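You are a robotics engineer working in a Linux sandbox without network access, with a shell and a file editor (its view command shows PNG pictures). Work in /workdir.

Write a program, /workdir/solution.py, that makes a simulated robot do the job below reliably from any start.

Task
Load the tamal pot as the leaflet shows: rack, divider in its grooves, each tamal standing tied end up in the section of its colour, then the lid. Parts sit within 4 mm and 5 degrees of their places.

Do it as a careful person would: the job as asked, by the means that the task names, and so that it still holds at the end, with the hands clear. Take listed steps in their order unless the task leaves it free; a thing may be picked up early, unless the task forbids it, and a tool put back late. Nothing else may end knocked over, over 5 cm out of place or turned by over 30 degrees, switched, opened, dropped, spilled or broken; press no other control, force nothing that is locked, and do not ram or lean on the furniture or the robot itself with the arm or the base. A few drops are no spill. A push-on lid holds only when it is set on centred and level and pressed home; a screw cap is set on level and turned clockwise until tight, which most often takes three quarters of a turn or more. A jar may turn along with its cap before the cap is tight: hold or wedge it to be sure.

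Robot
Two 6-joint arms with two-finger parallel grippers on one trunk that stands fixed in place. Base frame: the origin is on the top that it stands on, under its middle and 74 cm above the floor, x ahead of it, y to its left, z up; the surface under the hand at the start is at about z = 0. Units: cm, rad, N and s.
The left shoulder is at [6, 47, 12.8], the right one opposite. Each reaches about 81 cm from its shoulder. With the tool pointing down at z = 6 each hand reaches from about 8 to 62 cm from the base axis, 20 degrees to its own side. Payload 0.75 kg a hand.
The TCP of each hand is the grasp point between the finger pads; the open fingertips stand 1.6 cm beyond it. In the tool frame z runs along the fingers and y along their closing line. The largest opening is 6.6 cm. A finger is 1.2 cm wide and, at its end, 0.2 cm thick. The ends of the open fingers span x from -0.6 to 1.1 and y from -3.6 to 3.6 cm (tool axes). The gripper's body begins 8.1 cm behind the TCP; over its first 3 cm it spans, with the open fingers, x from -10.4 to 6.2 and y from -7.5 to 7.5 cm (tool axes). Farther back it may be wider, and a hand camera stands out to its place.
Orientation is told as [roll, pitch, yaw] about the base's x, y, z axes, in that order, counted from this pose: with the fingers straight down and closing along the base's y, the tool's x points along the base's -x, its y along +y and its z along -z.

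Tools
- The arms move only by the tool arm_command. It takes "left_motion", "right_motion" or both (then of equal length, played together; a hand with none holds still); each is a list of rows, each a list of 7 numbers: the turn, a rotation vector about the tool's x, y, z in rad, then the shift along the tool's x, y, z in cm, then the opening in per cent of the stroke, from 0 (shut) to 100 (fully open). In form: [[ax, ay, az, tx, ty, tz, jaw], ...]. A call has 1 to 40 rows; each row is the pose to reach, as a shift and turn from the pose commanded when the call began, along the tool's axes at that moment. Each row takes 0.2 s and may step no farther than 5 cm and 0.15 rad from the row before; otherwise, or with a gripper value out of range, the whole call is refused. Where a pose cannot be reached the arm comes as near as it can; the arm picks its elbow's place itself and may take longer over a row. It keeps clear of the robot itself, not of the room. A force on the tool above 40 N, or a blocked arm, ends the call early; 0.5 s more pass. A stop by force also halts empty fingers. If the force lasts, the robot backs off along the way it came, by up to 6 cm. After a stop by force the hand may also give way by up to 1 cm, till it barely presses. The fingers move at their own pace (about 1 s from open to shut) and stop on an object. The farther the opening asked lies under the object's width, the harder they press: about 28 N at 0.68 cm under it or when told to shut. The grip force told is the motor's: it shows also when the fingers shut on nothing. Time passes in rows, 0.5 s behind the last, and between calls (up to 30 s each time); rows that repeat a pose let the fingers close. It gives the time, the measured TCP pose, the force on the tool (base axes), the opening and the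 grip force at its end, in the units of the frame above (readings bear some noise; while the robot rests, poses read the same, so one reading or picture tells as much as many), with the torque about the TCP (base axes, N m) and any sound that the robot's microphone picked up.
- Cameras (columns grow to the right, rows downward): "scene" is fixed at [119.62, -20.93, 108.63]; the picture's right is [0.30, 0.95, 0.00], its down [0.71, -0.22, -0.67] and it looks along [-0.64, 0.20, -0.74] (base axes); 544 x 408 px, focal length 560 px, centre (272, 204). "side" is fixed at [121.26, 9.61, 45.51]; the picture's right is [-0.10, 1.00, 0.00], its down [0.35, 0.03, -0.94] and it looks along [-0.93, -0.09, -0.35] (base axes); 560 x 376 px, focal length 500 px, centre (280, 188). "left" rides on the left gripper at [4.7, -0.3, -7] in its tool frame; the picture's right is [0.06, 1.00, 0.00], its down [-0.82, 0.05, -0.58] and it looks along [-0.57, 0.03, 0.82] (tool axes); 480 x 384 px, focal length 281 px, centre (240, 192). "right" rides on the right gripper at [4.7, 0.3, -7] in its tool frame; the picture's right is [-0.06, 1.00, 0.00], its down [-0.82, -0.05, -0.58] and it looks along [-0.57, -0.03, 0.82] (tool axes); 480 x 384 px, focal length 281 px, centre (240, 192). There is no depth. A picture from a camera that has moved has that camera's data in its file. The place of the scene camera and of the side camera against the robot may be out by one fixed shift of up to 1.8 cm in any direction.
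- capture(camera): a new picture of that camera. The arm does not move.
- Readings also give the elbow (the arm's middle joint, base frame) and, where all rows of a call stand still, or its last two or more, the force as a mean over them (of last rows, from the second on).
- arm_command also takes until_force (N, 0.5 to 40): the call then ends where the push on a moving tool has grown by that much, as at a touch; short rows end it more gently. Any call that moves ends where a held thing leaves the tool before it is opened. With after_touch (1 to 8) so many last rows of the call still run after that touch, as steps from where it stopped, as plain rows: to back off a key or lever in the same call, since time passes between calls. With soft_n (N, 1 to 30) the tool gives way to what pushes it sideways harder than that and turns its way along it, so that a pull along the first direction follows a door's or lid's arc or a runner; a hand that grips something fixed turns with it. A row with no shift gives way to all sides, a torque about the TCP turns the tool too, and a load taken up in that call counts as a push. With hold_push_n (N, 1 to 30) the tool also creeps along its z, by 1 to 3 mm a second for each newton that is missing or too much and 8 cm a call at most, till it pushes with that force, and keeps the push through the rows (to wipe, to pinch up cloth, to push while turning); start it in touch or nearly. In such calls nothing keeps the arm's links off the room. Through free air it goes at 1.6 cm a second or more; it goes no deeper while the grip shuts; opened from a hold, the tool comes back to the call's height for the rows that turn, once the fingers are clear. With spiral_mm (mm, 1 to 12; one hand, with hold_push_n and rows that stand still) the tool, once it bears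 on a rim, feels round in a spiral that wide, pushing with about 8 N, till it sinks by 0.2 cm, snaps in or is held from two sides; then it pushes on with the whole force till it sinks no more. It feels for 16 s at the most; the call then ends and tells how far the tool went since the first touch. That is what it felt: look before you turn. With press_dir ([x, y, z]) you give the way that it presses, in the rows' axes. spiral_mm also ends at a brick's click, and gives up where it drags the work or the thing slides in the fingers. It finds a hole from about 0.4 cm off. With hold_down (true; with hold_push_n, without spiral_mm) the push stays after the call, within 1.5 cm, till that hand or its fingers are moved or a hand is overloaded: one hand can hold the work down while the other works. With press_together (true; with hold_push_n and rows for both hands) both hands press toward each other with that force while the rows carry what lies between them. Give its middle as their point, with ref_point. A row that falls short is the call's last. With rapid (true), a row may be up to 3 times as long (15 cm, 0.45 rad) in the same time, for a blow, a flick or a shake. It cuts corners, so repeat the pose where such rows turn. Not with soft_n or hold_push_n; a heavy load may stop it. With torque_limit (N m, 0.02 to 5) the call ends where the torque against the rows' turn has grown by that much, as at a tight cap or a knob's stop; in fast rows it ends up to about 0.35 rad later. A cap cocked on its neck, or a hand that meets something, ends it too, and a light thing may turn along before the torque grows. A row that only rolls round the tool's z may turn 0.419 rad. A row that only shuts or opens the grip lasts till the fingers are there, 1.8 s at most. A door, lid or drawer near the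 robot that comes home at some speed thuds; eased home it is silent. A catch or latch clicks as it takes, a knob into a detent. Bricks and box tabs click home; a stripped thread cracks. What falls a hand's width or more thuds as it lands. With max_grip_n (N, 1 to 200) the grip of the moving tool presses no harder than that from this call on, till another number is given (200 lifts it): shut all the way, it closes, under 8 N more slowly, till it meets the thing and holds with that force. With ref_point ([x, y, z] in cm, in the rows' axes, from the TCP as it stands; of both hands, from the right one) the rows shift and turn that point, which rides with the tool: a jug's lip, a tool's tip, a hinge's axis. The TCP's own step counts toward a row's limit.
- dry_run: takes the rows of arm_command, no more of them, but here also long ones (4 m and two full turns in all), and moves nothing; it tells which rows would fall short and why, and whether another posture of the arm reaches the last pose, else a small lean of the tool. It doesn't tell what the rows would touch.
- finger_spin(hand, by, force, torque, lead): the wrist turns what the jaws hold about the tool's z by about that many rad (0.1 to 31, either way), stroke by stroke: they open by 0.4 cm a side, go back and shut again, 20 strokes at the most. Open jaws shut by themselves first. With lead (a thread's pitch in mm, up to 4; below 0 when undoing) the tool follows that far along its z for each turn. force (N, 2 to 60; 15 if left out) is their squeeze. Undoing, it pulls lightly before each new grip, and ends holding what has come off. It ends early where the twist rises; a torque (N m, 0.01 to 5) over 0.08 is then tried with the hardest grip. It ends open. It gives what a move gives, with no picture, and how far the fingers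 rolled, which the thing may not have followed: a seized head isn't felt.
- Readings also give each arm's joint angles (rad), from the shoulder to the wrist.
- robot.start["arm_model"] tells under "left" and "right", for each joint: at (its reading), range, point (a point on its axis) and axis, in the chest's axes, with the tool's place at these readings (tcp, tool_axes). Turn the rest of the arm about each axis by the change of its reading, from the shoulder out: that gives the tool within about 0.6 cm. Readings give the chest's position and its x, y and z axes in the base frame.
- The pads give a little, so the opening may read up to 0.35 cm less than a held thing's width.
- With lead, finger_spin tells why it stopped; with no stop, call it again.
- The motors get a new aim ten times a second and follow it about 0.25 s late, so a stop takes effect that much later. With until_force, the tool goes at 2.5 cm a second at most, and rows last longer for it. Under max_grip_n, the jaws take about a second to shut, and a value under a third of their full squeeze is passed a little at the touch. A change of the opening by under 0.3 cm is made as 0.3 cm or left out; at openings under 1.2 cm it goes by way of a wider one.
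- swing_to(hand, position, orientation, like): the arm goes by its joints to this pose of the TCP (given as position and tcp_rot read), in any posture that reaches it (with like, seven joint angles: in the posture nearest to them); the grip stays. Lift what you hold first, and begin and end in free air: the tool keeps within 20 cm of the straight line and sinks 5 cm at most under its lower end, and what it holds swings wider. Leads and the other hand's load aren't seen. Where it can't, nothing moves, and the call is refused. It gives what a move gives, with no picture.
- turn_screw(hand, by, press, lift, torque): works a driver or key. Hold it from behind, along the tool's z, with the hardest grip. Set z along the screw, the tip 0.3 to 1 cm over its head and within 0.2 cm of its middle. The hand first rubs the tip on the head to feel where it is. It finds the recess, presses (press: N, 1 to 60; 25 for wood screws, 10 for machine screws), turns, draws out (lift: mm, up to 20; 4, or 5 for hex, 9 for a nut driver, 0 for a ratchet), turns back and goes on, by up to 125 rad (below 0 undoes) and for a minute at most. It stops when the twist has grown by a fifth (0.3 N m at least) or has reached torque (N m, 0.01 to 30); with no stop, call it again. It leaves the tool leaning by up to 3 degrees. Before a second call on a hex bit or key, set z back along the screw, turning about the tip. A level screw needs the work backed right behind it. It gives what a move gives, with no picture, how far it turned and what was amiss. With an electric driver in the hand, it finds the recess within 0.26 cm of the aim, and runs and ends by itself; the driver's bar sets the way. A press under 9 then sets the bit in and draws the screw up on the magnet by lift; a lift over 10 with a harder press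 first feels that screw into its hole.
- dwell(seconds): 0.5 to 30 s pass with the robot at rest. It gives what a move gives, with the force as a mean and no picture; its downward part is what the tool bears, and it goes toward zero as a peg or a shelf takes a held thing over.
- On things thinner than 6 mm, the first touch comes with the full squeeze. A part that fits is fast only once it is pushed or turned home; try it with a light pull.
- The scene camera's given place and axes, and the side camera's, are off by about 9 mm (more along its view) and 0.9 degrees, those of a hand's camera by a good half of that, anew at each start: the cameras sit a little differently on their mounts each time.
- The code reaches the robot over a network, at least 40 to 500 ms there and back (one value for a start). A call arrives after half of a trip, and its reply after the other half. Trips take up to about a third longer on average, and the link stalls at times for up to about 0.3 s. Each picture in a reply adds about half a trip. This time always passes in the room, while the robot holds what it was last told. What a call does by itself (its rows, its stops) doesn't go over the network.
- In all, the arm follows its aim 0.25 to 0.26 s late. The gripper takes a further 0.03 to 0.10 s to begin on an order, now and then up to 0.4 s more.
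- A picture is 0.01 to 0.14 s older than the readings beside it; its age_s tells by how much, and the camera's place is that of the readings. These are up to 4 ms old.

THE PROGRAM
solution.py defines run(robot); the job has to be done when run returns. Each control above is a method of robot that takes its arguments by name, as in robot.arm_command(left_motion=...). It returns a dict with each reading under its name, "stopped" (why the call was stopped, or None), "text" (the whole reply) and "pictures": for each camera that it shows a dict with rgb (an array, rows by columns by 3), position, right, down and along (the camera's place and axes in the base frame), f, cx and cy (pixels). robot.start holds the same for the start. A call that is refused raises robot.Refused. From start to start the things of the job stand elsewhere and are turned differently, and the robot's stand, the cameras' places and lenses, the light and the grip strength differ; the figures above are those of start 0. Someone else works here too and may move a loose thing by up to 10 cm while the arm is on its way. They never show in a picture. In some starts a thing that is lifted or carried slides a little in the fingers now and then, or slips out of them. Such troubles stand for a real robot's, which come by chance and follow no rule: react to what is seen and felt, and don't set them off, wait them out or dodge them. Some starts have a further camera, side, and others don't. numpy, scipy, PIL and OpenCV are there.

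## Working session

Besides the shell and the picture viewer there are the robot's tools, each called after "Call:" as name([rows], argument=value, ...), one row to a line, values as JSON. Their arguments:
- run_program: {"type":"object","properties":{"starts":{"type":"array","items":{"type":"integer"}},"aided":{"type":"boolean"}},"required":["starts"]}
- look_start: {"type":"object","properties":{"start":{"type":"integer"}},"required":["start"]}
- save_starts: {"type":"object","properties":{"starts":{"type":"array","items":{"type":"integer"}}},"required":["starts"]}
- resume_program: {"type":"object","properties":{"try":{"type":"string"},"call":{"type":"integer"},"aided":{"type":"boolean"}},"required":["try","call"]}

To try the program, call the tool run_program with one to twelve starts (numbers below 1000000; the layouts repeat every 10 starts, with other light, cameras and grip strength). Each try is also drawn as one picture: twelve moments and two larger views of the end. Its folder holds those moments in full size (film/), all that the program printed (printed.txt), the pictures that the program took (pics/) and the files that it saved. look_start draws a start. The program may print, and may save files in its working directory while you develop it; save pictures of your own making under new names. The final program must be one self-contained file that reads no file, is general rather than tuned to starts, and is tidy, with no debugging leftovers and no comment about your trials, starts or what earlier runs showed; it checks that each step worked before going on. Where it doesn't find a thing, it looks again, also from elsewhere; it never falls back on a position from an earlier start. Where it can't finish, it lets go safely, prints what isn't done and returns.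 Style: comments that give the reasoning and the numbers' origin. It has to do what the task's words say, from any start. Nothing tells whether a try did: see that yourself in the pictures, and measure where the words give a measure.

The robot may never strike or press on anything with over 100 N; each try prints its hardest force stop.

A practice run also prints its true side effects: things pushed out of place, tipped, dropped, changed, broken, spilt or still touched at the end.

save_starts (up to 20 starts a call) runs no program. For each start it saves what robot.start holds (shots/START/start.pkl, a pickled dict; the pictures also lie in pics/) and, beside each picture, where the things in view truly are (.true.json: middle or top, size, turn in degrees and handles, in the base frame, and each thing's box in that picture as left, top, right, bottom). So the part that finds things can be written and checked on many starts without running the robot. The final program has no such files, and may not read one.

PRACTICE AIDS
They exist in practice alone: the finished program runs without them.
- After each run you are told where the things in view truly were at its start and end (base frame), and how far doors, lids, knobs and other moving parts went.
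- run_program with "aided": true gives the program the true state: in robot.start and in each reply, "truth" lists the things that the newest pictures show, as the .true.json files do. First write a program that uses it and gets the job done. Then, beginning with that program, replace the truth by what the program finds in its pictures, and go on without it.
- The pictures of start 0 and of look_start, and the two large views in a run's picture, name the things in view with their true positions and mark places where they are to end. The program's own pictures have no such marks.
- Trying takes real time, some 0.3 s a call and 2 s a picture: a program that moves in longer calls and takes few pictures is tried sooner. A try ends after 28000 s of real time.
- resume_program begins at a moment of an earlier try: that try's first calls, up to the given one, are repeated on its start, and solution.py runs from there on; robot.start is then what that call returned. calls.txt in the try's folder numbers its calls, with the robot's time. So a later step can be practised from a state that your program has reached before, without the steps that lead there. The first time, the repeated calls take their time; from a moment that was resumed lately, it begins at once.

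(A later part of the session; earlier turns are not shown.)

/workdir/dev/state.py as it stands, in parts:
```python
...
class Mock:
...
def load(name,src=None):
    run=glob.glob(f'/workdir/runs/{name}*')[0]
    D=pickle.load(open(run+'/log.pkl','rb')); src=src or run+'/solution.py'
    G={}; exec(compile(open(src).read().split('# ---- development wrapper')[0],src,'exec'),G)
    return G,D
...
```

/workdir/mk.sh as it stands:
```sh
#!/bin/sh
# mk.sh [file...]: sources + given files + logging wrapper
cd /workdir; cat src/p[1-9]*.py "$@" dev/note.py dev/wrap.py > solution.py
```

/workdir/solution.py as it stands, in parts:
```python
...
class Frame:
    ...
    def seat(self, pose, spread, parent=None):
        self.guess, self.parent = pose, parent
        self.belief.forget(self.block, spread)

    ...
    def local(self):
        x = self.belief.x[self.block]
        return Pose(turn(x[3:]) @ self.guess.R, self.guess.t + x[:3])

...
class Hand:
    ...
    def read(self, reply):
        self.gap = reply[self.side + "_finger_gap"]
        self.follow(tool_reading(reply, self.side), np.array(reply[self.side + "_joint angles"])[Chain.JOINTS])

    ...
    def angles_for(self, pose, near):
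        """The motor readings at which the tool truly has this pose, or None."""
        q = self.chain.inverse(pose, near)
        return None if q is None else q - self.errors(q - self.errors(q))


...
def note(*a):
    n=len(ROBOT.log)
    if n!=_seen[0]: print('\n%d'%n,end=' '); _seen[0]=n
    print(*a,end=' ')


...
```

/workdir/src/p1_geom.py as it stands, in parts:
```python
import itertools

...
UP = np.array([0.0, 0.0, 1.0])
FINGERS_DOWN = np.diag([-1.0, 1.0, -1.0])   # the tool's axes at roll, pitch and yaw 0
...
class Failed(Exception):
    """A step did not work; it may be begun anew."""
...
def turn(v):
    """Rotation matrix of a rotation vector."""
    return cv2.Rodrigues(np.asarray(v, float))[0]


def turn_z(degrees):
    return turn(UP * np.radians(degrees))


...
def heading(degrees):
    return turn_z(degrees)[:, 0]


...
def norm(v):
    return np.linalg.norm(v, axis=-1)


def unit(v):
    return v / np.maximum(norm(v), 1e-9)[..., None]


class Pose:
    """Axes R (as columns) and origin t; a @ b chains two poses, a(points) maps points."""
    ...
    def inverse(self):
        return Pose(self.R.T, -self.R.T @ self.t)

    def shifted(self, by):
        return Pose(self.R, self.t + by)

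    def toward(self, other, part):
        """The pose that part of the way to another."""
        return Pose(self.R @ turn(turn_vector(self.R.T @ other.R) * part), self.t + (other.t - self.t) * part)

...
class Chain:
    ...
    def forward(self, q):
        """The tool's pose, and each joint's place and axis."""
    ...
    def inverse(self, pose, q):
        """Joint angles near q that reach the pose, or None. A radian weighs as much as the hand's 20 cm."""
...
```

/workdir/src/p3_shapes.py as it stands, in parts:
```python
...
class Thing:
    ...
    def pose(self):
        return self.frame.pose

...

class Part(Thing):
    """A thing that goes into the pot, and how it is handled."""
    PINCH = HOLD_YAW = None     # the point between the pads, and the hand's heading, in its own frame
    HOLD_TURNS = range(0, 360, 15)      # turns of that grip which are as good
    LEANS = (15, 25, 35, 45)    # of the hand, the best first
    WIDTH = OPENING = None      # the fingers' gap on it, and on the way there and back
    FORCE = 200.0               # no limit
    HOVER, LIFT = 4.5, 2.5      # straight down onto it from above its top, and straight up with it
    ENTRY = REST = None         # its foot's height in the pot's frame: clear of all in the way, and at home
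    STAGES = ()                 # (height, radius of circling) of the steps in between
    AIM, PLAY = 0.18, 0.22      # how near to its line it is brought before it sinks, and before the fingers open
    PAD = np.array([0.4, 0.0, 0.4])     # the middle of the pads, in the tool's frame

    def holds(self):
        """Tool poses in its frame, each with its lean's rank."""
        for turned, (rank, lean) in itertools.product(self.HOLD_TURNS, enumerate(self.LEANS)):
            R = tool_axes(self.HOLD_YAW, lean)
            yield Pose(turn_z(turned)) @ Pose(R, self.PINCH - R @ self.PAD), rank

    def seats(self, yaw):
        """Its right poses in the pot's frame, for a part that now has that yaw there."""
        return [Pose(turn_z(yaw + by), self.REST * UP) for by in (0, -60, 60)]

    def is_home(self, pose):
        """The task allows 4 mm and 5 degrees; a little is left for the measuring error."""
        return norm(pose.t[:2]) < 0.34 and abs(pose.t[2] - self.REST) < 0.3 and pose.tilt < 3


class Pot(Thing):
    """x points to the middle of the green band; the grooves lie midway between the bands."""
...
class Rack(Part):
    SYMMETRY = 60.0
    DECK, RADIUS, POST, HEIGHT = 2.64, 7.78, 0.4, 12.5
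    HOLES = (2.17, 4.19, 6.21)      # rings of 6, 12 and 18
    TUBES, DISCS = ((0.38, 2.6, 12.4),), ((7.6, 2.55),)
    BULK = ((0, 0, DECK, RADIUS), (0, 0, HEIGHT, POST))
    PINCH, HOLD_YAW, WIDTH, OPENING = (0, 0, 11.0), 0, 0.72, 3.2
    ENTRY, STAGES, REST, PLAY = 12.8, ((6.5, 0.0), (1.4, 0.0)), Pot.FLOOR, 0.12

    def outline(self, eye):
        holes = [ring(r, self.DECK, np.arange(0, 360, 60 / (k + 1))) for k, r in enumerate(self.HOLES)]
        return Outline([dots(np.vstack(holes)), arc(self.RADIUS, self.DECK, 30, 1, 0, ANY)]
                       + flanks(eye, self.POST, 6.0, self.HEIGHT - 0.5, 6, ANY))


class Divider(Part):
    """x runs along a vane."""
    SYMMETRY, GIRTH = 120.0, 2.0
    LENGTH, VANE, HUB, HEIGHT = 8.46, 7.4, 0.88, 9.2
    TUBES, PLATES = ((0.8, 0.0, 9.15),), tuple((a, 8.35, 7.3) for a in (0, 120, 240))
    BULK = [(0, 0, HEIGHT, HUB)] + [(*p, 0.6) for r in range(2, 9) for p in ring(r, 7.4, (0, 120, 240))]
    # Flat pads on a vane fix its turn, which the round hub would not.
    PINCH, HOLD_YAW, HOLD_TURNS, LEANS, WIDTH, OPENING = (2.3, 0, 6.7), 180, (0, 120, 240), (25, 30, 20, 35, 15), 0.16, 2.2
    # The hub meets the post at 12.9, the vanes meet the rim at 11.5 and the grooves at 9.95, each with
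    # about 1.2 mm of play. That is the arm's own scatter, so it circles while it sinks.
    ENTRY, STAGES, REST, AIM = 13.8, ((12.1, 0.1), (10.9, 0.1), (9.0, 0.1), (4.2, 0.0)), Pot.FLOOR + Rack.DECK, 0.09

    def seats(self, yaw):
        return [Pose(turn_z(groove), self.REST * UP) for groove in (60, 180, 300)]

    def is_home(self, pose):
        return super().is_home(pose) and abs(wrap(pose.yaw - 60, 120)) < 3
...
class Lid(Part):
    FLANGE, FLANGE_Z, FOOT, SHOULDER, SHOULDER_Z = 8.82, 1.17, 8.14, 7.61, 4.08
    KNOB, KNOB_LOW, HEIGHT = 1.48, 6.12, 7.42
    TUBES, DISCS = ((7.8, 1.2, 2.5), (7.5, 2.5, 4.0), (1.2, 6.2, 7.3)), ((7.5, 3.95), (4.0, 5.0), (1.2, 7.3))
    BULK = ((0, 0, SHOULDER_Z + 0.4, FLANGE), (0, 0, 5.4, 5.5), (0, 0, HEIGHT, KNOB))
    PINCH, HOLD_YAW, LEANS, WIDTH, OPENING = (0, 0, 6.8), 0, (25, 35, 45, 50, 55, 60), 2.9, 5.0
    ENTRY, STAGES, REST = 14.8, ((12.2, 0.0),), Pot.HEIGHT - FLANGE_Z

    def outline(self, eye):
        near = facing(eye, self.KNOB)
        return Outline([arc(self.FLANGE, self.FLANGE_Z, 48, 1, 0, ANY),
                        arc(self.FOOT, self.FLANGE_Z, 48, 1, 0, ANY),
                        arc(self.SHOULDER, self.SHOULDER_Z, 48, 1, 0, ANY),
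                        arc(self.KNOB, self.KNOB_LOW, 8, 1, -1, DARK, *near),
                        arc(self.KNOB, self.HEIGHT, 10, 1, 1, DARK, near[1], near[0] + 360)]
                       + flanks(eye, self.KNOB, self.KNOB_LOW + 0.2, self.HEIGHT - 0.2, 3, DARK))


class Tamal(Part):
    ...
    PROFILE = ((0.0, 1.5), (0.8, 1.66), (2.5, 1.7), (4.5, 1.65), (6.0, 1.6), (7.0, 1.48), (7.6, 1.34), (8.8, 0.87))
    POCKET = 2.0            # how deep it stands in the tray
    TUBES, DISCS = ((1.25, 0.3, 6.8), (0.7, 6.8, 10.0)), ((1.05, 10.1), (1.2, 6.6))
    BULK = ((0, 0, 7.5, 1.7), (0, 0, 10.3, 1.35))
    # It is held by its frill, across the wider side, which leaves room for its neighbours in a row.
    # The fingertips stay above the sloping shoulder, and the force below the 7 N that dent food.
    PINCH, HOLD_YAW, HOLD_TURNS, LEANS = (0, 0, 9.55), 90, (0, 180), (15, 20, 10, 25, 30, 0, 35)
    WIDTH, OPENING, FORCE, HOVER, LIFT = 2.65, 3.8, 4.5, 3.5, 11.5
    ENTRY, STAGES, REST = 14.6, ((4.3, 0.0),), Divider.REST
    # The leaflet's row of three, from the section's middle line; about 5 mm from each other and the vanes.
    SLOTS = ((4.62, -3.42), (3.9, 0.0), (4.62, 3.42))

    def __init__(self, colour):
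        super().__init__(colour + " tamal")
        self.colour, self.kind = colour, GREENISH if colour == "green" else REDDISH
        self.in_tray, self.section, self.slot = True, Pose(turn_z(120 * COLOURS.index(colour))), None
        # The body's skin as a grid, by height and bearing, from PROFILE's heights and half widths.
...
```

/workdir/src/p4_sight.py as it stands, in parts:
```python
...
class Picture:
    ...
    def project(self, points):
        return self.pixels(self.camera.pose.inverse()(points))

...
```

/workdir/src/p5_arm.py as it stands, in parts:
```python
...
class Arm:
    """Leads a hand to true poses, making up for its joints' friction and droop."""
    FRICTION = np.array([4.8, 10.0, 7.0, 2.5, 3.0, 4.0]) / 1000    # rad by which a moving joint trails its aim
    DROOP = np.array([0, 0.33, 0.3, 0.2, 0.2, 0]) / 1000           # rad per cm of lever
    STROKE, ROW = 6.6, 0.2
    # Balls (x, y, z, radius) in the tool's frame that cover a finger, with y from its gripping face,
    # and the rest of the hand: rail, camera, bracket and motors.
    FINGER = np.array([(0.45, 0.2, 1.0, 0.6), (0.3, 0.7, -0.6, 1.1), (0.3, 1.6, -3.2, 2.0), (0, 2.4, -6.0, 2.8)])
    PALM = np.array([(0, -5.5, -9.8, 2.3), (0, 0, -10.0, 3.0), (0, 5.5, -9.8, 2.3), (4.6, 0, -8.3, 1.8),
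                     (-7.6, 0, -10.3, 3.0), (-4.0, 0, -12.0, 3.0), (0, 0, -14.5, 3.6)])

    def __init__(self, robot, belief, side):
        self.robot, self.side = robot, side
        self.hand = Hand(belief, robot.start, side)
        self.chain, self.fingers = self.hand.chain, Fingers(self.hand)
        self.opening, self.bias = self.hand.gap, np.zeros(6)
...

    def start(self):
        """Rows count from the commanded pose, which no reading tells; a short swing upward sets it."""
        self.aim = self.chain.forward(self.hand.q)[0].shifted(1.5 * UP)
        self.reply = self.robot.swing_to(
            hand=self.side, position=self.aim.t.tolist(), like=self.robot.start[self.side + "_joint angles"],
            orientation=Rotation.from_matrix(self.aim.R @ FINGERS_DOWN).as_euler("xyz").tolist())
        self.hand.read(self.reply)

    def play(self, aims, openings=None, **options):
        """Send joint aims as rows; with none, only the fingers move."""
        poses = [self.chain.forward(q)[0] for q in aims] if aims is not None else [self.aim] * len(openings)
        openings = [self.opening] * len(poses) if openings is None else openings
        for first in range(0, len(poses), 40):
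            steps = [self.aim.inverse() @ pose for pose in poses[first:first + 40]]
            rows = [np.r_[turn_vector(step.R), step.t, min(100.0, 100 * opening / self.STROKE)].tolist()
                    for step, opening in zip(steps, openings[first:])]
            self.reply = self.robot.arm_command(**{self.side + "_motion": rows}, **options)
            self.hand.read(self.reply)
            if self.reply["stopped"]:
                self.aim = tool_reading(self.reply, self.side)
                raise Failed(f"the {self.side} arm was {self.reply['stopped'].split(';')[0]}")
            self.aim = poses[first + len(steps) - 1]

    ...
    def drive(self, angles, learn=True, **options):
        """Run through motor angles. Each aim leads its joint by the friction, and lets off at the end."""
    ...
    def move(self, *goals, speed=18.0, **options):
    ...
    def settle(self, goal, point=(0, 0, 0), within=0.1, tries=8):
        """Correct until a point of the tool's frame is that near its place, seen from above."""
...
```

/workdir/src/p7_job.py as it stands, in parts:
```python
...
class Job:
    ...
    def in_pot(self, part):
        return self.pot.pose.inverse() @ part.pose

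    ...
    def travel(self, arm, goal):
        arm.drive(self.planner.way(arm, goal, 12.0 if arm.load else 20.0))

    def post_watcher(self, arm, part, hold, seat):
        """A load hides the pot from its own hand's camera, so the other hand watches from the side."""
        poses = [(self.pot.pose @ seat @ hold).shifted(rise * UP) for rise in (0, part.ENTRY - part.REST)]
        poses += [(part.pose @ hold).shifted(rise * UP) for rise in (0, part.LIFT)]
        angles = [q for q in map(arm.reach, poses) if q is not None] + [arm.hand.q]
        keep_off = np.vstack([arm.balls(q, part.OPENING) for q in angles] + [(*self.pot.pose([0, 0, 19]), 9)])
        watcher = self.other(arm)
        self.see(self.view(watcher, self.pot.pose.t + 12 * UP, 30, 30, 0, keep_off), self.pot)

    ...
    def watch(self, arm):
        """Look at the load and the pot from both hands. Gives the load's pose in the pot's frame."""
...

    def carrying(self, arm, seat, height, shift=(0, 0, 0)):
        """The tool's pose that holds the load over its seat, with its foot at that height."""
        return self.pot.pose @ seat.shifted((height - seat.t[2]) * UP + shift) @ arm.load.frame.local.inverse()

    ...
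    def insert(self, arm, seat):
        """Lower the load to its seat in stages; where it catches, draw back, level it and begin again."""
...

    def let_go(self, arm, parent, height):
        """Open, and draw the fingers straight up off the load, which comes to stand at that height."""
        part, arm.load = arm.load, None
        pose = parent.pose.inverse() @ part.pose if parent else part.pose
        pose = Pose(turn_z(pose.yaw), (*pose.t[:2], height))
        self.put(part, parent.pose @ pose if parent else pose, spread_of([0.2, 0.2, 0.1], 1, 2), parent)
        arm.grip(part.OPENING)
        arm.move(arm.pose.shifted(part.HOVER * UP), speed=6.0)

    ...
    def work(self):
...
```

View /workdir/tmp/m.png

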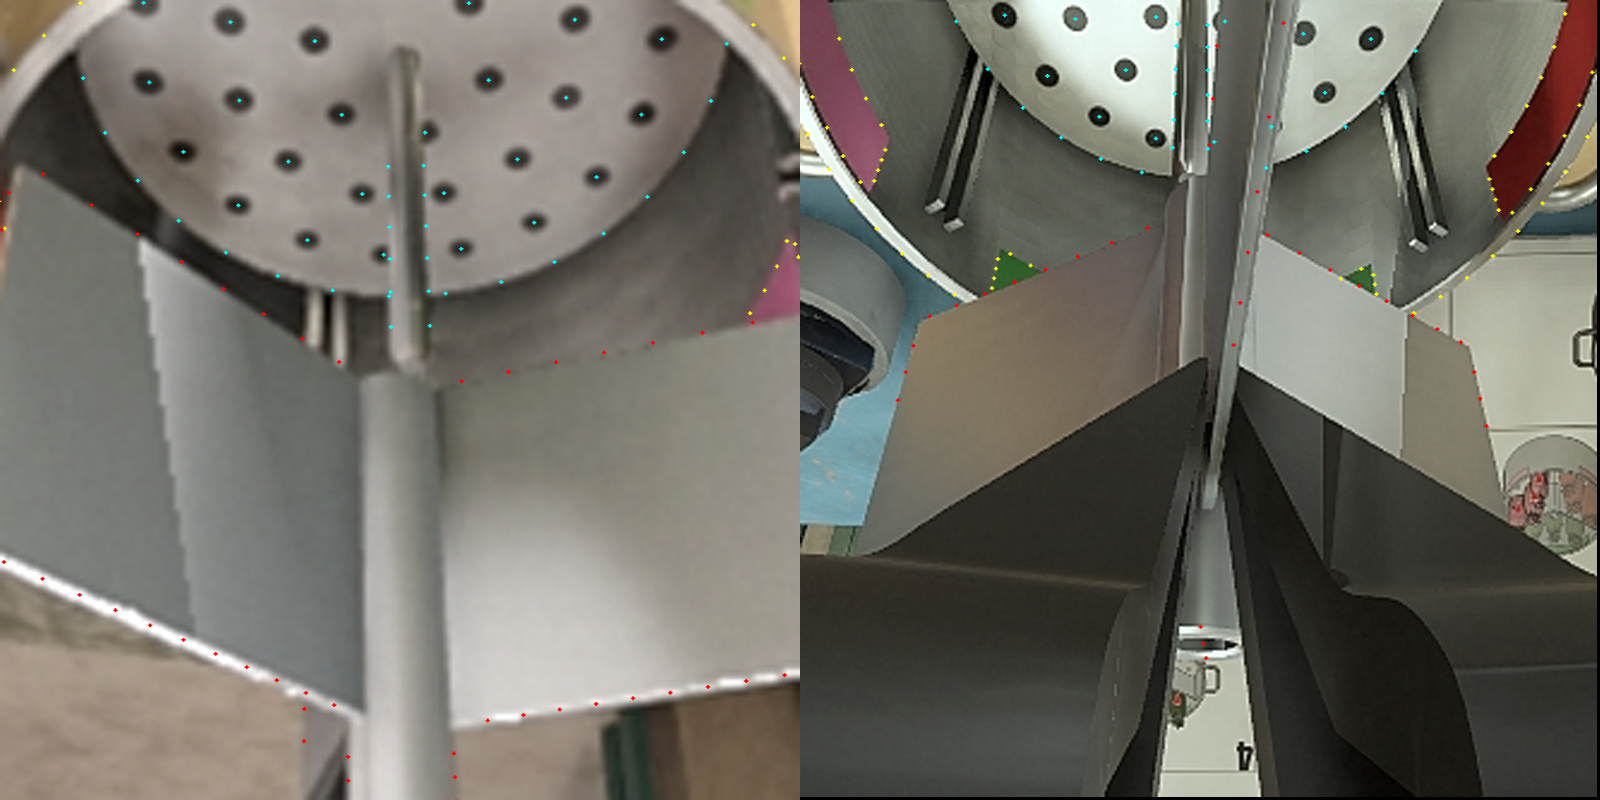

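```bash
cd /workdir && cat > dev/bias.py <<'EOF'
import sys; sys.path.insert(0,'/workdir/dev'); import state, numpy as np, cv2, io, contextlib
np.set_printoptions(precision=2,suppress=True,linewidth=200)
src=sys.argv[3] if len(sys.argv)>3 else None
G,D=state.load(sys.argv[1],src); globals().update(G)
M=G['ROBOT']=state.Mock(D,int(sys.argv[2])); job=G['Job'](M)
out=[]
osl=Job.see_load
def sl(self,arm,pictures):
    r=osl(self,arm,pictures)
    if arm.load is self.divider:
        T={}
        for l in M.log[-2:]:
            for t in l[2].get('truth',[]): T[t['name']]=t
        d=self.in_pot(arm.load); k=self.in_pot(self.rack)
        R=turn_z(225).T; pot=np.array(T['tamal pot']['centre'])
        yaw=T['pot divider']['yaw']
        true=R@(np.array(T['pot divider']['centre'])-2.115*heading(yaw-90)-pot); true[2]+=5.8
        rk=R@(np.array(T['steaming rack']['centre'])-pot); rk[2]+=5.8
        out.append((len(M.log),d.t,d(4.6*UP)-true,k(6.25*UP)-rk,pictures[0].camera.pose.t,[pictures[0].project(self.pot.pose(p)) for p in (d.t,k(12.5*UP),k(13.4*UP))]))
    return r
Job.see_load=sl
with contextlib.redirect_stdout(io.StringIO()):
    try: job.work()
    except (state.End,Failed): pass
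for o in out[:6]: print(*o)
print('mean div',np.mean([o[2] for o in out],0),'rack',np.mean([o[3] for o in out],0),len(out))
EOF
python dev/bias.py 017_start5 178 & python dev/bias.py 017_start2 152; wait;  python dev/bias.py 015 104 & python dev/bias.py 016 128; wait
```

```text
85 [-0.23  0.16 13.89] [-0.04 -0.07 -0.01] [ 0.1  -0.03 -0.13] [ 17.81 -19.91  33.99] [array([231.57, 153.96]), array([234.96, 145.05]), array([235.14, 151.64])]
93 [ 0.02  0.17 12.  ] [-0.06 -0.05 -0.1 ] [ 0.05 -0.01 -0.12] [ 17.81 -19.92  34.01] [array([232.35, 138.27]), array([232.91, 144.11]), array([233.01, 150.71])]
96 [ 0.03  0.33 11.29] [-0.07 -0.07 -0.11] [-0.   -0.01 -0.12] [ 17.82 -19.92  34.01] [array([230.77, 133.18]), array([231.28, 144.38]), array([231.34, 150.98])]
100 [ 0.35  0.47 10.78] [-0.11 -0.06  0.15] [-0.09 -0.14 -0.31] [ 17.85 -19.91  34.01] [array([230.39, 127.51]), array([231.7 , 144.58]), array([231.73, 151.14])]
103 [ 0.46  0.66 14.11] [-0.1  -0.09  0.17] [ 0.06  0.04 -0.11] [ 17.83 -19.91  34.  ] [array([229.17, 149.93]), array([233.04, 143.05]), array([233.15, 149.66])]
113 [ 0.16  0.35 11.81] [-0.1  -0.05 -0.09] [ 0.11 -0.01 -0.12] [ 17.82 -19.95  33.99] [array([231.34, 136.01]), array([232.75, 143.48]), array([232.85, 150.09])]
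mean div [-0.05 -0.05  0.  ] rack [ 0.03 -0.01 -0.13] 14
79 [-0.02  0.3  13.82] [-0.13  0.03 -0.08] [-0.06  0.   -0.13] [ 18.34 -19.25  33.62] [array([234.62, 156.34]), array([238.81, 148.98]), array([239.  , 155.69])]
87 [ 0.07 -0.03 11.58] [-0.13  0.08 -0.12] [-0.06  0.02 -0.14] [ 18.34 -19.24  33.63] [array([237.54, 140.12]), array([237.1 , 148.91]), array([237.24, 155.62])]
90 [ 0.12  0.33 11.2 ] [-0.14  0.04 -0.11] [-0.07 -0.01 -0.14] [ 18.34 -19.24  33.62] [array([234.16, 136.65]), array([234.44, 148.77]), array([234.51, 155.5 ])]
94 [ 0.26  0.46 10.77] [-0.21 -0.11  0.24] [-0.25 -0.11 -0.24] [ 18.35 -19.22  33.61] [array([233.14, 132.62]), array([234.04, 149.37]), array([234.05, 156.07])]
97 [ 0.23  0.43 13.8 ] [-0.21 -0.04  0.16] [-0.05 -0.03 -0.14] [ 18.35 -19.22  33.62] [array([233.67, 154.35]), array([234.71, 148.31]), array([234.79, 155.03])]
101 [-0.16  0.48 12.87] [-0.25 -0.   -0.13] [-0.05 -0.03 -0.13] [ 18.34 -19.2   33.61] [array([232.11, 149.96]), array([234.76, 148.26]), array([234.85, 154.98])]
mean div [-0.18  0.01  0.01] rack [-0.09 -0.01 -0.14] 24
82 [ 0.05 -0.01 13.95] [-0.19  0.02 -0.05] [-0.03 -0.03 -0.12] [ 18.44 -19.12  33.62] [array([238.03, 155.83]), array([238.45, 147.54]), array([238.69, 154.24])]
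89 [ 0.1  -0.19 11.77] [-0.14 -0.   -0.13] [-0.03 -0.   -0.14] [ 18.46 -19.11  33.64] [array([239.29, 139.9 ]), array([238.08, 147.66]), array([238.28, 154.37])]
92 [ 0.01  0.08 10.56] [-0.18  0.04 -0.04] [-0.05 -0.01 -0.14] [ 18.46 -19.12  33.64] [array([236.26, 131.73]), array([236.83, 147.55]), array([237.01, 154.27])]
96 [-0.05  0.11  8.79] [-0.16 -0.02 -0.11] [-0.05 -0.02 -0.14] [ 18.48 -19.11  33.64] [array([235.53, 120.64]), array([236.96, 147.65]), array([237.16, 154.37])]
99 [0.03 0.09 4.19] [-0.1  -0.05 -0.11] [-0.05  0.01 -0.14] [ 18.49 -19.1   33.64] [array([235.09,  93.65]), array([236.55, 147.49]), array([236.71, 154.2 ])]
102 [-0.06  0.03  2.9 ] [-0.04  0.03 -0.1 ] [ 0.01  0.1  -0.14] [ 18.5  -19.09  33.64] [array([235.09,  87.64]), array([236.05, 147.57]), array([236.18, 154.28])]
mean div [-0.13  0.   -0.09] rack [-0.03  0.01 -0.14] 6
86 [-0.22 -0.15 13.35] [-0.13  0.   -0.05] [-0.05  0.06 -0.12] [ 23.59 -20.84  33.43] [array([237.09, 154.83]), array([237.02, 148.85]), array([237.2, 155.6])]
92 [-0.07 -0.07 12.34] [-0.06 -0.01 -0.06] [-0.12  0.02 -0.13] [ 23.59 -20.83  33.42] [array([236.98, 146.05]), array([236.69, 148.58]), array([236.85, 155.33])]
95 [-0.05  0.34 11.18] [-0.14 -0.03 -0.02] [-0.1   0.01 -0.13] [ 23.59 -20.84  33.42] [array([233.38, 136.26]), array([235.28, 147.3 ]), array([235.41, 154.07])]
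99 [-0.11  0.7  10.69] [-0.12  0.01  0.07] [-0.12 -0.03 -0.29] [ 23.57 -20.84  33.41] [array([229.88, 131.93]), array([232.12, 147.79]), array([232.14, 154.5 ])]
102 [-0.09  0.78 14.05] [-0.02  0.03  0.13] [-0.02  0.04 -0.09] [ 23.56 -20.84  33.41] [array([229.25, 155.77]), array([232.29, 147.71]), array([232.33, 154.48])]
113 [-0.19  0.19 11.92] [-0.09 -0.05 -0.08] [-0.04  0.06 -0.1 ] [ 23.57 -20.83  33.41] [array([233.7, 142.3]), array([233.27, 148.28]), array([233.35, 155.06])]
mean div [-0.08 -0.01 -0.03] rack [-0.05  0.01 -0.13] 10
```

```bash
cd /workdir && python - <<'EOF'
p='src/p7_job.py'; s=open(p).read()
a=s.index('    def carrying('); b=s.index('    def let_go(')
s=s[:a]+'''    def carrying(self, arm, pose):
        """The tool's pose that gives the load this pose in the pot's frame."""
        return self.pot.pose @ pose @ arm.load.frame.local.inverse()

    def staged(self, arm, seat, stage):
        """The load's pose in the pot's frame at the end of a stage."""
        outward = -unit(seat.R @ arm.load.frame.local.inverse().t * [1, 1, 0])
        place = self.in_pot(self.rack)(Rack.HEIGHT * UP) if stage.on_post else seat.t
        return Pose(turn(np.cross(UP, outward) * np.radians(stage.tilt)) @ seat.R,
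                    place * [1, 1, 0] + stage.shift * outward + stage.height * UP)

    def sink(self, arm, start, end, circle):
        """Lower the load. Circling lets it find its way past an edge before it bears on it hard."""
        if circle:
            count, angles = int((start.t[2] - end.t[2]) / 0.05), [arm.hand.q]
            for k in range(1, count + 1):
                pose = start.toward(end, k / count).shifted(circle * min(1, k / 3, (count - k) / 3) * heading(55 * k))
                angles.append(arm.hand.angles_for(self.carrying(arm, pose), angles[-1]))
                if angles[-1] is None:
                    raise Failed(f"the {arm.side} arm can't reach into the pot")
            arm.drive(angles[1:], learn=False)
            return
        for _ in range(3):
            arm.move(self.carrying(arm, end), speed=5.0, learn=False)
            if abs(self.in_pot(arm.load).t[2] - end.t[2]) < 0.25:
                return

    def land(self, arm, seat):
        """Set the load down from just above its seat. True if it has come to rest there."""
        part = arm.load
        arm.settle(self.carrying(arm, self.staged(arm, seat, part.STAGES[-1])), part.frame.local.t, part.PLAY, 3)
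        for _ in range(2):
            for _ in range(5):
                arm.move(self.carrying(arm, seat), speed=3.0, learn=False)
                miss = self.in_pot(part).t - seat.t
                note('|land', miss)  #D
                if miss[2] < 0.15 and norm(miss[:2]) < part.PLAY:
                    break
            pose = self.watch(arm)
            if pose.t[2] > part.REST + 0.4 or pose.tilt > 4:
                return False
            if norm((pose.t - seat.t)[:2]) < part.PLAY + 0.06:
                break
        return True

    def insert(self, arm, seat):
        """Lower the load to its seat in stages; where it catches, draw back, level it and begin again."""
        part, entry = arm.load, arm.load.STAGES[0]
        self.travel(arm, self.carrying(arm, self.staged(arm, seat, entry)))
        for attempt in range(10):
            self.watch(arm)
            start = self.staged(arm, seat, entry)
            arm.settle(self.carrying(arm, start), part.frame.local.t, part.AIM)
            for stage in part.STAGES[1:]:
                end = self.staged(arm, seat, stage)
                note('|to', end.t)  #D
                self.sink(arm, start, end, stage.circle * (1 + attempt / 10))
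                pose, start = self.watch(arm) if stage.watched else self.in_pot(part), end
                if pose.t[2] > stage.height + 0.4 or (end.inverse() @ pose).tilt > 3:
                    break
            else:
                if self.land(arm, seat):
                    return
            note('|CAUGHT')  #D
            arm.move(arm.pose.shifted((entry.height - self.in_pot(part).t[2]) * UP), speed=4.0)
        raise Failed(f"the {part.name} doesn't go in")

'''+s[b:]
s=s.replace("part.ENTRY","part.STAGES[0].height")
open(p,'w').write(s)
p='src/p6_plan.py'; s=open(p).read()
s=s.replace("part.ENTRY","part.STAGES[0].height")
open(p,'w').write(s)
p='src/p3_shapes.py'; s=open(p).read()
s=s.replace('''class Part(Thing):''','''# A step on the way into the pot: the height of the part's foot in the pot's frame, its shift (cm) and
# tilt (degrees) away from the fingers, the radius of its circling, whether it is counted from the
# rack's post instead of the seat, and whether the cameras check it.
Stage = collections.namedtuple("Stage", "height shift tilt circle on_post watched", defaults=(0, 0, 0, False, True))


class Part(Thing):''')
s=s.replace('''    ENTRY = REST = None         # its foot's height in the pot's frame: clear of all in the way, and at home
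    STAGES = ()                 # (height, radius of circling) of the steps in between
''','''    STAGES = ()                 # the first is clear of all in the way, the last just above its seat
    REST = None                 # its foot's height in the pot's frame when it is home
''')
s=s.replace("ENTRY, STAGES, REST, PLAY = 12.8, ((6.5, 0.0), (1.4, 0.0)), Pot.FLOOR, 0.12","STAGES, REST, PLAY = (Stage(12.8), Stage(6.5), Stage(1.4)), Pot.FLOOR, 0.13")
a=s.index("    # The hub meets the post at 12.9"); b=s.index("    def seats(self, yaw):\n        return [Pose(turn_z(groove)")
s=s[:a]+'''    # The hub meets the post at 12.9, the vanes meet the rim at 11.5 and the grooves at 9.95, each with about
    # 1.2 mm of play, which is the arm's own scatter. It circles onto the post and into the grooves. At the
    # rim it dips the two far vanes in first, leans them on the wall, and so brings the near one in.
    STAGES = (Stage(13.8, -0.04, on_post=True), Stage(12.35, -0.04, circle=0.1, on_post=True),
              Stage(12.2, -0.25, 4, watched=False), Stage(11.25, -0.25, 4), Stage(11.25, 0.3, 4, watched=False),
              Stage(10.7, 0.15), Stage(9.0, circle=0.1), Stage(4.2))
    REST, AIM = Pot.FLOOR + Rack.DECK, 0.09

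'''+s[b:]
s=s.replace("ENTRY, STAGES, REST = 14.8, ((12.2, 0.0),), Pot.HEIGHT - FLANGE_Z","STAGES, REST = (Stage(14.8), Stage(12.2)), Pot.HEIGHT - FLANGE_Z")
s=s.replace("ENTRY, STAGES, REST = 14.6, ((4.3, 0.0),), Divider.REST","STAGES, REST = (Stage(14.6), Stage(4.3)), Divider.REST")
open(p,'w').write(s)
p='src/p1_geom.py'; s=open(p).read()
s=s.replace("import itertools","import collections\nimport itertools")
open(p,'w').write(s)
p='src/p5_arm.py'; s=open(p).read()
s=s.replace("FINGER = np.array([(0.45, 0.2, 1.0, 0.6), (0.3, 0.7, -0.6, 1.1), (0.3, 1.6, -3.2, 2.0), (0, 2.4, -6.0, 2.8)])","FINGER = np.array([(0.45, 0.0, 1.1, 0.5), (0.35, 0.1, 0.2, 0.8), (0.3, 0.45, -1.2, 1.15), (0.3, 1.3, -3.4, 1.9),\n                       (0, 2.4, -6.0, 2.8)])")
a=s.index("    def start(self):"); b=s.index("    def play(")
s=s[:a]+'''    def start(self):
        """Rows count from the commanded pose, which no reading tells; a short swing up or inward sets it."""
        here = self.chain.forward(self.hand.q)[0]
        inward = unit((self.chain.shoulder - here.t) * [1, 1, 0])
        for up, pull in ((1.5, 0), (1, 2), (0, 2), (1, -2), (0, 0), (-1, 1)):
            aim = here.shifted(up * UP + pull * inward)
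            try:
                self.reply = self.robot.swing_to(
                    hand=self.side, position=aim.t.tolist(), like=np.insert(self.hand.q, 2, 0.0).tolist(),
                    orientation=Rotation.from_matrix(aim.R @ FINGERS_DOWN).as_euler("xyz").tolist())
            except self.robot.Refused:
                continue
            self.aim = aim
            self.hand.read(self.reply)
            return
        self.aim = here

'''+s[b:]
open(p,'w').write(s)
EOF
grep -n "ENTRY" src/*; ./mk.sh && python -c "import ast;ast.parse(open('solution.py').read())"
```

```text
(no output)
```

Call:
run_program(starts=[5,0,2], aided=true)

```text
start 5: the program ran to its end; ended at 571 s after 284 calls; force stops 0; side effects: ts red0 is still touched; picture: runs/018_start5/film.png
truly, at the start (base frame, cm): steaming rack middle [42.8, -18.0, 7.5], turned 135.0 degrees; pot divider middle [50.2, 3.2, 5.8], turned -165.0 degrees; green tamal middle [13.4, 19.1, 6.4], turned 135.0 degrees; green tamal middle [22.6, 19.8, 6.4], turned 135.0 degrees; green tamal middle [4.2, 18.4, 6.4], turned 135.0 degrees; red tamal middle [14.1, 28.3, 6.4], turned 135.0 degrees; red tamal middle [12.7, 9.9, 6.4], turned 135.0 degrees; red tamal middle [17.7, 14.8, 6.4], turned 135.0 degrees; pink tamal middle [18.4, 24.0, 6.4], turned 135.0 degrees; pink tamal middle [9.2, 23.3, 6.4], turned 135.0 degrees; pink tamal middle [8.5, 14.1, 6.4], turned 135.0 degrees; domed lid middle [62.8, -16.8, 5.0], turned 135.0 degrees; tamal pot middle [27.9, -1.1, 7.0], turned 135.0 degrees; tamal work board middle [36.4, -0.4, 1.5], turned 135.0 degrees; leaflet middle [21.4, -27.7, 13.3], turned 140.0 degrees
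truly, at the end (base frame, cm): steaming rack middle [27.9, -1.4, 7.9], turned 135.0 degrees; pot divider middle [25.9, -0.8, 8.8], turned -105.0 degrees; green tamal middle [22.3, -2.3, 9.4], turned -90.0 degrees; green tamal middle [27.2, -7.1, 9.4], turned -137.0 degrees; green tamal middle [25.4, -4.2, 9.4], turned 45.0 degrees; red tamal middle [14.2, 28.3, 7.5], turned 132.0 degrees; red tamal middle [12.7, 9.9, 6.4], turned 135.0 degrees; red tamal middle [31.6, -5.9, 9.4], turned 166.0 degrees; pink tamal middle [18.4, 24.0, 6.4], turned 135.0 degrees; pink tamal middle [9.2, 23.3, 6.4], turned 135.0 degrees; pink tamal middle [8.5, 14.1, 6.4], turned 135.0 degrees; domed lid middle [62.8, -16.8, 5.0], turned 135.0 degrees; leaflet middle [21.4, -27.7, 13.3], turned 140.0 degrees; tamal pot middle [27.9, -1.3, 7.0], turned 135.0 degrees; tamal work board middle [36.4, -0.4, 1.5], turned 135.0 degrees
UBLE the left arm was stopped in row 9 (left hand): the held thing left the tool

260 |disc red tamal sc0.55 [14.72 28.49] red tamal sh0.62 su0.5  
== red tamal risk 4.1 left yaw -136 lean 30 seat -60 [14.72 28.36  1.2 ] 
262 |see d0.05 sc0.76 pot sh0.96 su0.6  
264 |see d0.31 sc0.50 red tamal sh0.67 su0.7  
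266 |see d0.10 sc0.60 red tamal sh0.66 su1.3  
269 |gap 2.6   STOP 270 stopped in row 12 (left hand): the held thing left the tool; the commanded pose is now the measured one

TROUBLE the left arm was stopped in row 12 (left hand): the held thing left the tool

273 |disc red tamal sc0.56 [14.77 28.39] red tamal sh0.70 su0.7  
== red tamal risk 4.1 left yaw -135 lean 30 seat -60 [14.66 28.18  1.2 ] 
275 |see d0.04 sc0.75 pot sh0.97 su1.3  
277 |see d0.31 sc0.49 red tamal sh0.62 su0.6  
280 |see d0.10 sc0.61 red tamal sh0.68 su1.8  
283 |gap 2.64   STOP 284 stopped in row 4 (left hand): the held thing left the tool; the commanded pose is now the measured one

TROUBLE the left arm was stopped in row 4 (left hand): the held thing left the tool
Traceback (most recent call last):
  File "solution.py", line 1561, in bring
    return self.load(parts)
           ~~~~~~~~~^^^^^^^
  File "solution.py", line 1536, in load
    self.pick(arm, part, hold)
    ~~~~~~~~~^^^^^^^^^^^^^^^^^
  File "solution.py", line 1421, in pick
    arm.move(arm.pose.shifted(part.LIFT * UP), speed=7.0)
    ~~~~~~~~^^^^^^^^^^^^^^^^^^^^^^^^^^^^^^^^^^^^^^^^^^^^^
  File "solution.py", line 1045, in move
    self.drive(np.vstack(legs), **options)
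    ~~~~~~~~~~^^^^^^^^^^^^^^^^^^^^^^^^^^^^
  File "solution.py", line 1032, in drive
    self.play(aims + [aims[-1]] * 2 + [rest], **options)
    ~~~~~~~~~^^^^^^^^^^^^^^^^^^^^^^^^^^^^^^^^^^^^^^^^^^^
  File "solution.py", line 993, in play
    raise Failed(f"the {self.side} arm was {self.reply['stopped'].split(';')[0]}")
<run_path>.Failed: the left arm was stopped in row 4 (left hand): the held thing left the tool

During handling of the above exception, another exception occurred:

Traceback (most recent call last):
  File "solution.py", line 1613, in run
    try: _run(L)
         ~~~~^^^
  File "solution.py", line 1585, in run
    job.work()
    ~~~~~~~~^^
  File "solution.py", line 1579, in work
    self.bring(waiting)
    ~~~~~~~~~~^^^^^^^^^
  File "solution.py", line 1564, in bring
    self.recover()
    ~~~~~~~~~~~~^^
  File "solution.py", line 1547, in recover
    raise Failed("still holding")
<run_path>.Failed: still holding
calls 284 cpu 92

start 0: the program ran to its end; ended at 879 s after 435 calls; force stops 0; side effects: none; picture: runs/018_start0/film.png
truly, at the start (base frame, cm): steaming rack middle [42.8, -18.0, 7.5], turned 135.0 degrees; pot divider middle [50.2, 3.2, 5.8], turned -165.0 degrees; green tamal middle [13.4, 19.1, 6.4], turned 135.0 degrees; green tamal middle [22.6, 19.8, 6.4], turned 135.0 degrees; green tamal middle [4.2, 18.4, 6.4], turned 135.0 degrees; red tamal middle [14.1, 28.3, 6.4], turned 135.0 degrees; red tamal middle [12.7, 9.9, 6.4], turned 135.0 degrees; red tamal middle [17.7, 14.8, 6.4], turned 135.0 degrees; pink tamal middle [18.4, 24.0, 6.4], turned 135.0 degrees; pink tamal middle [9.2, 23.3, 6.4], turned 135.0 degrees; pink tamal middle [8.5, 14.1, 6.4], turned 135.0 degrees; domed lid middle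 [62.8, -16.8, 5.0], turned 135.0 degrees; tamal pot middle [27.9, -1.1, 7.0], turned 135.0 degrees; tamal work board middle [36.4, -0.4, 1.5], turned 135.0 degrees; leaflet middle [19.0, -25.7, 13.3], turned 140.0 degrees
truly, at the end (base frame, cm): steaming rack middle [27.9, -1.3, 7.9], turned 135.0 degrees; pot divider middle [29.4, 0.1, 8.8], turned 135.0 degrees; green tamal middle [22.3, -2.0, 9.4], turned 46.0 degrees; green tamal middle [25.3, -4.3, 9.4], turned -121.0 degrees; green tamal middle [26.8, -6.9, 9.4], turned 47.0 degrees; red tamal middle [31.7, -2.4, 9.4], turned 169.0 degrees; red tamal middle [33.6, 1.1, 9.4], turned 166.0 degrees; red tamal middle [31.7, -5.9, 9.4], turned 166.0 degrees; pink tamal middle [29.9, 4.0, 9.4], turned -69.0 degrees; pink tamal middle [26.8, 2.4, 9.4], turned -74.0 degrees; pink tamal middle [23.4, 2.2, 9.4], turned 105.0 degrees; domed lid middle [27.9, -1.2, 15.6], turned 148.0 degrees; tamal pot middle [27.9, -1.2, 7.0], turned 135.0 degrees; tamal work board middle [36.4, -0.4, 1.5], turned 135.0 degrees; leaflet middle [19.0, -25.7, 13.3], turned 140.0 degrees
0.07 -0.21] yaw -120.2 [-0.8, 0.8, -0.5] 
378 |see d0.23 sc0.29 pink tamal sh0.56 su0.7  |see d0.17 sc0.34 pink tamal sh0.39 su0.9 REJ |home [ 0.69 -5.66  3.07] tilt [-0.3  -0.11] yaw -120.0 
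380 |see d0.30 sc0.72 lid sh0.90 su0.8  
== lid risk 4.2 right yaw 30 lean 55 seat -164 [ 62.22 -16.6    1.2 ] 
382 |see d0.42 sc0.67 pot sh0.81 su1.7  
384 |see d0.27 sc0.43 lid sh0.62 su0.8  
387 |see d0.15 sc0.50 lid sh0.51 su1.5  
389 |gap 3.1   STOP 391 stopped in row 21 (right hand): the held thing left the tool; the commanded pose is now the measured one

TROUBLE the right arm was stopped in row 21 (right hand): the held thing left the tool

394 |disc lid sc0.73 [ 47.18 -16.46] lid sh0.95 su0.8  
== lid risk 0.4 right yaw 25 lean 25 seat 161 [ 47.06 -16.37   1.2 ] 
396 |see d0.07 sc0.68 pot sh0.81 su1.1  
398 |see d0.23 sc0.58 lid sh0.69 su0.5  
401 |see d0.11 sc0.48 lid sh0.60 su1.0  
403 |gap 3.07 
407 |see d0.06 sc0.41 pot sh0.58 su2.6  |see d0.28 sc0.00 |load sc0.53 ang-1 [ 0.  -0.   0.1] lid sh0.84 su0.7  lid sh0.69 su0.9  |at [ 0.04 -0.03 14.59] tilt [ 0.56 -0.75] yaw 161.0 [-1.2, -3.3, -3.1] 
408 |to [ 0.   0.  12.2] 
411 |see d0.06 sc0.40 pot sh0.53 su1.1  |see d0.13 sc0.00 |load sc0.53 ang1 [ 0. -0.  0.] lid sh0.90 su0.4  lid sh0.66 su0.6  |at [-0.14 -0.02 12.28] tilt [-0.01  0.07] yaw 160.7 [-0.5, -1.6, -3.5] 
412 |land [-0.44 -0.17  0.78] 
413 |land [-0.34 -0.19  0.69] 
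414 |land [-0.27 -0.18  0.63] 
415 |land [-0.26 -0.2   0.61] 
416 |land [-0.26 -0.2   0.61] 
418 |see d0.06 sc0.46 pot sh0.52 su0.1  |see d0.11 sc0.00 |load sc0.52 ang-1 [ 0. -0.  0.] lid sh0.85 su2.9  lid sh0.52 su0.7  |at [-0.54 -0.26 11.04] tilt [2.85 0.19] yaw 160.9 [-0.6, -1.1, 1.1] |CAUGHT 
421 |see d0.06 sc0.41 pot sh0.54 su0.4  |see d0.14 sc0.00 |load sc0.53 ang0 [ 0.  -0.   0.1] lid sh0.81 su0.9  lid sh0.59 su1.4  |at [-0.75 -0.4  15.14] tilt [3.43 0.65] yaw 161.0 [-0.8, -1.2, -1.4] 
423 |to [ 0.   0.  12.2] 
427 |see d0.05 sc0.42 pot sh0.48 su0.5  |see d0.15 sc0.00 |load sc0.55 ang0 [ 0. -0.  0.] lid sh0.86 su0.5  lid sh0.67 su1.3  |at [-0.22 -0.15 12.37] tilt [0.24 0.26] yaw 161.1 [-0.3, 2.4, 0.4] 
429 |land [-0.03 -0.01  0.09] 
431 |see d0.05 sc0.48 pot sh0.36 su0.6 REJ |see d0.12 sc0.00 |load sc0.53 ang0 [ 0. -0.  0.] lid sh0.85 su0.8  lid sh0.61 su1.1  |at [-0.03 -0.04 10.48] tilt [-0.08 -0.1 ] yaw 160.8 [-0.1, -1.6, -1.3] 
435 |see d0.23 sc0.69 lid sh0.92 su1.3  |see d0.13 sc0.59 lid sh0.70 su1.4  |home [-0.01  0.03 10.47] tilt [-0.16 -0.39] yaw 160.8 calls 435 cpu 109

start 2: the program ran to its end; ended at 429 s after 199 calls; force stops 0; side effects: none; picture: runs/018_start2/film.png
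truly, at the start (base frame, cm): steaming rack middle [42.8, -18.0, 7.5], turned 135.0 degrees; pot divider middle [50.2, 3.2, 5.8], turned -165.0 degrees; green tamal middle [13.4, 19.1, 6.4], turned 135.0 degrees; green tamal middle [22.6, 19.8, 6.4], turned 135.0 degrees; green tamal middle [4.2, 18.4, 6.4], turned 135.0 degrees; red tamal middle [14.1, 28.3, 6.4], turned 135.0 degrees; red tamal middle [12.7, 9.9, 6.4], turned 135.0 degrees; red tamal middle [17.7, 14.8, 6.4], turned 135.0 degrees; pink tamal middle [18.4, 24.0, 6.4], turned 135.0 degrees; pink tamal middle [9.2, 23.3, 6.4], turned 135.0 degrees; pink tamal middle [8.5, 14.1, 6.4], turned 135.0 degrees; domed lid middle [62.8, -16.8, 5.0], turned 135.0 degrees; tamal pot middle [28.0, -1.1, 7.0], turned 135.0 degrees; tamal work board middle [36.4, -0.4, 1.5], turned 135.0 degrees; leaflet middle [22.0, -28.2, 14.4], turned 119.0 degrees
truly, at the end (base frame, cm): steaming rack middle [28.0, -1.1, 7.9], turned 134.0 degrees; pot divider middle [26.1, -0.5, 8.8], turned -104.0 degrees; green tamal middle [13.4, 19.1, 6.4], turned 135.0 degrees; green tamal middle [22.9, 15.5, 4.4], turned -152.0 degrees; green tamal middle [27.2, -6.7, 9.4], turned 46.0 degrees; red tamal middle [14.1, 28.3, 6.4], turned 135.0 degrees; red tamal middle [12.7, 9.9, 6.4], turned 135.0 degrees; red tamal middle [17.7, 14.8, 6.4], turned 135.0 degrees; pink tamal middle [18.4, 24.0, 6.4], turned 135.0 degrees; pink tamal middle [9.2, 23.3, 6.4], turned 135.0 degrees; pink tamal middle [8.5, 14.1, 6.4], turned 135.0 degrees; domed lid middle [62.8, -16.8, 5.0], turned 135.0 degrees; tamal pot middle [28.0, -1.1, 7.0], turned 135.0 degrees; leaflet middle [20.7, -28.3, 14.2], turned 119.0 degrees; tamal work board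 middle [36.4, -0.4, 1.5], turned 135.0 degrees
4 pot sh0.89 su0.6  |see d0.33 sc0.47 pot sh0.88 su1.9  |load sc0.38 ang-2 [-0.1  0.  -0. ] green tamal sh0.61 su1.7  green tamal sh0.54 su0.8  |at [ 5.04  3.88 15.16] tilt [ 0.33 -2.73] yaw 179.0 [0.6, -1.8, 1.3] 
150 |to [4.62 3.42 4.3 ] 
153 |see d0.07 sc0.62 pot sh0.77 su0.9  |see d0.18 sc0.39 pot sh0.80 su1.3  |load sc0.26 ang0 [-0.1  0.  -0. ] green tamal sh0.58 su0.8  green tamal sh0.42 su1.0 REJ |at [4.48 3.2  4.19] tilt [-0.1   0.06] yaw -179.5 [0.1, -0.5, -0.9] 
155 |land [-0.06 -0.02  0.15] 
157 |see d0.07 sc0.66 pot sh0.76 su0.6  |see d0.07 sc0.36 pot sh0.83 su0.6  |load sc0.22 ang-2 [-0.1  0.   0.1] green tamal sh0.00 su0.0 REJ green tamal sh0.43 su1.9 REJ |at [4.54 3.43 3.19] tilt [ 0.1  -0.21] yaw -179.9 [-1.7, 0.8, 0.5] 
161 |see d0.23 sc0.25 green tamal sh0.52 su0.5  |see d0.15 sc0.30 green tamal sh0.50 su1.6  |home [4.59 3.42 3.16] tilt [-0.05 -0.3 ] yaw -179.3 
== green tamal risk 3.7 left yaw -190 lean 20 seat 180 [22.54 15.95  1.2 ] 
163 |see d0.16 sc0.69 pot sh0.83 su0.5  
166 |see d0.38 sc0.17 
TROUBLE the green tamal is no longer where it was

169 |see d0.41 sc0.30 green tamal sh0.22 su1.8 REJ |disc green tamal sc0.29 [23.21 15.05] 
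171 |see d0.41 sc0.11 |disc green tamal sc0.11 [22.7  15.48] 
174 |see d0.42 sc0.10 |disc green tamal sc0.08 [11.14  6.77] 
176 |see d0.44 sc0.11 |disc green tamal sc0.14 [14.89 14.8 ] 
178 |see d0.41 sc0.39 green tamal sh0.46 su1.2  
== green tamal risk 3.7 left yaw -189 lean 20 seat 180 [22.53 16.07  1.2 ] 
180 |see d0.41 sc0.76 pot sh0.97 su0.8  
182 |see d0.28 sc0.14 
TROUBLE the green tamal is no longer where it was

185 |see d0.35 sc0.30 green tamal sh0.27 su1.8 REJ |disc green tamal sc0.30 [22.99 15.37] 
187 |see d0.35 sc0.11 |disc green tamal sc0.11 [22.73 15.33] 
190 |see d0.38 sc0.11 |disc green tamal sc0.16 [29.49 10.05] 
192 |see d0.40 sc0.10 |disc green tamal sc0.15 [14.97 14.99] 
194 |see d0.35 sc0.40 green tamal sh0.56 su1.2  
== green tamal risk 3.7 left yaw -189 lean 20 seat 180 [22.48 16.1   1.2 ] 
196 |see d0.41 sc0.76 pot sh0.97 su0.6  
198 |see d0.27 sc0.14 
TROUBLE the green tamal is no longer where it was
Traceback (most recent call last):
  File "solution.py", line 1613, in run
    try: _run(L)
         ~~~~^^^
  File "solution.py", line 1585, in run
    job.work()
    ~~~~~~~~^^
  File "solution.py", line 1579, in work
    self.bring(waiting)
    ~~~~~~~~~~^^^^^^^^^
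  File "solution.py", line 1565, in bring
    raise Failed("gave up")
<run_path>.Failed: gave up
calls 199 cpu 100
```

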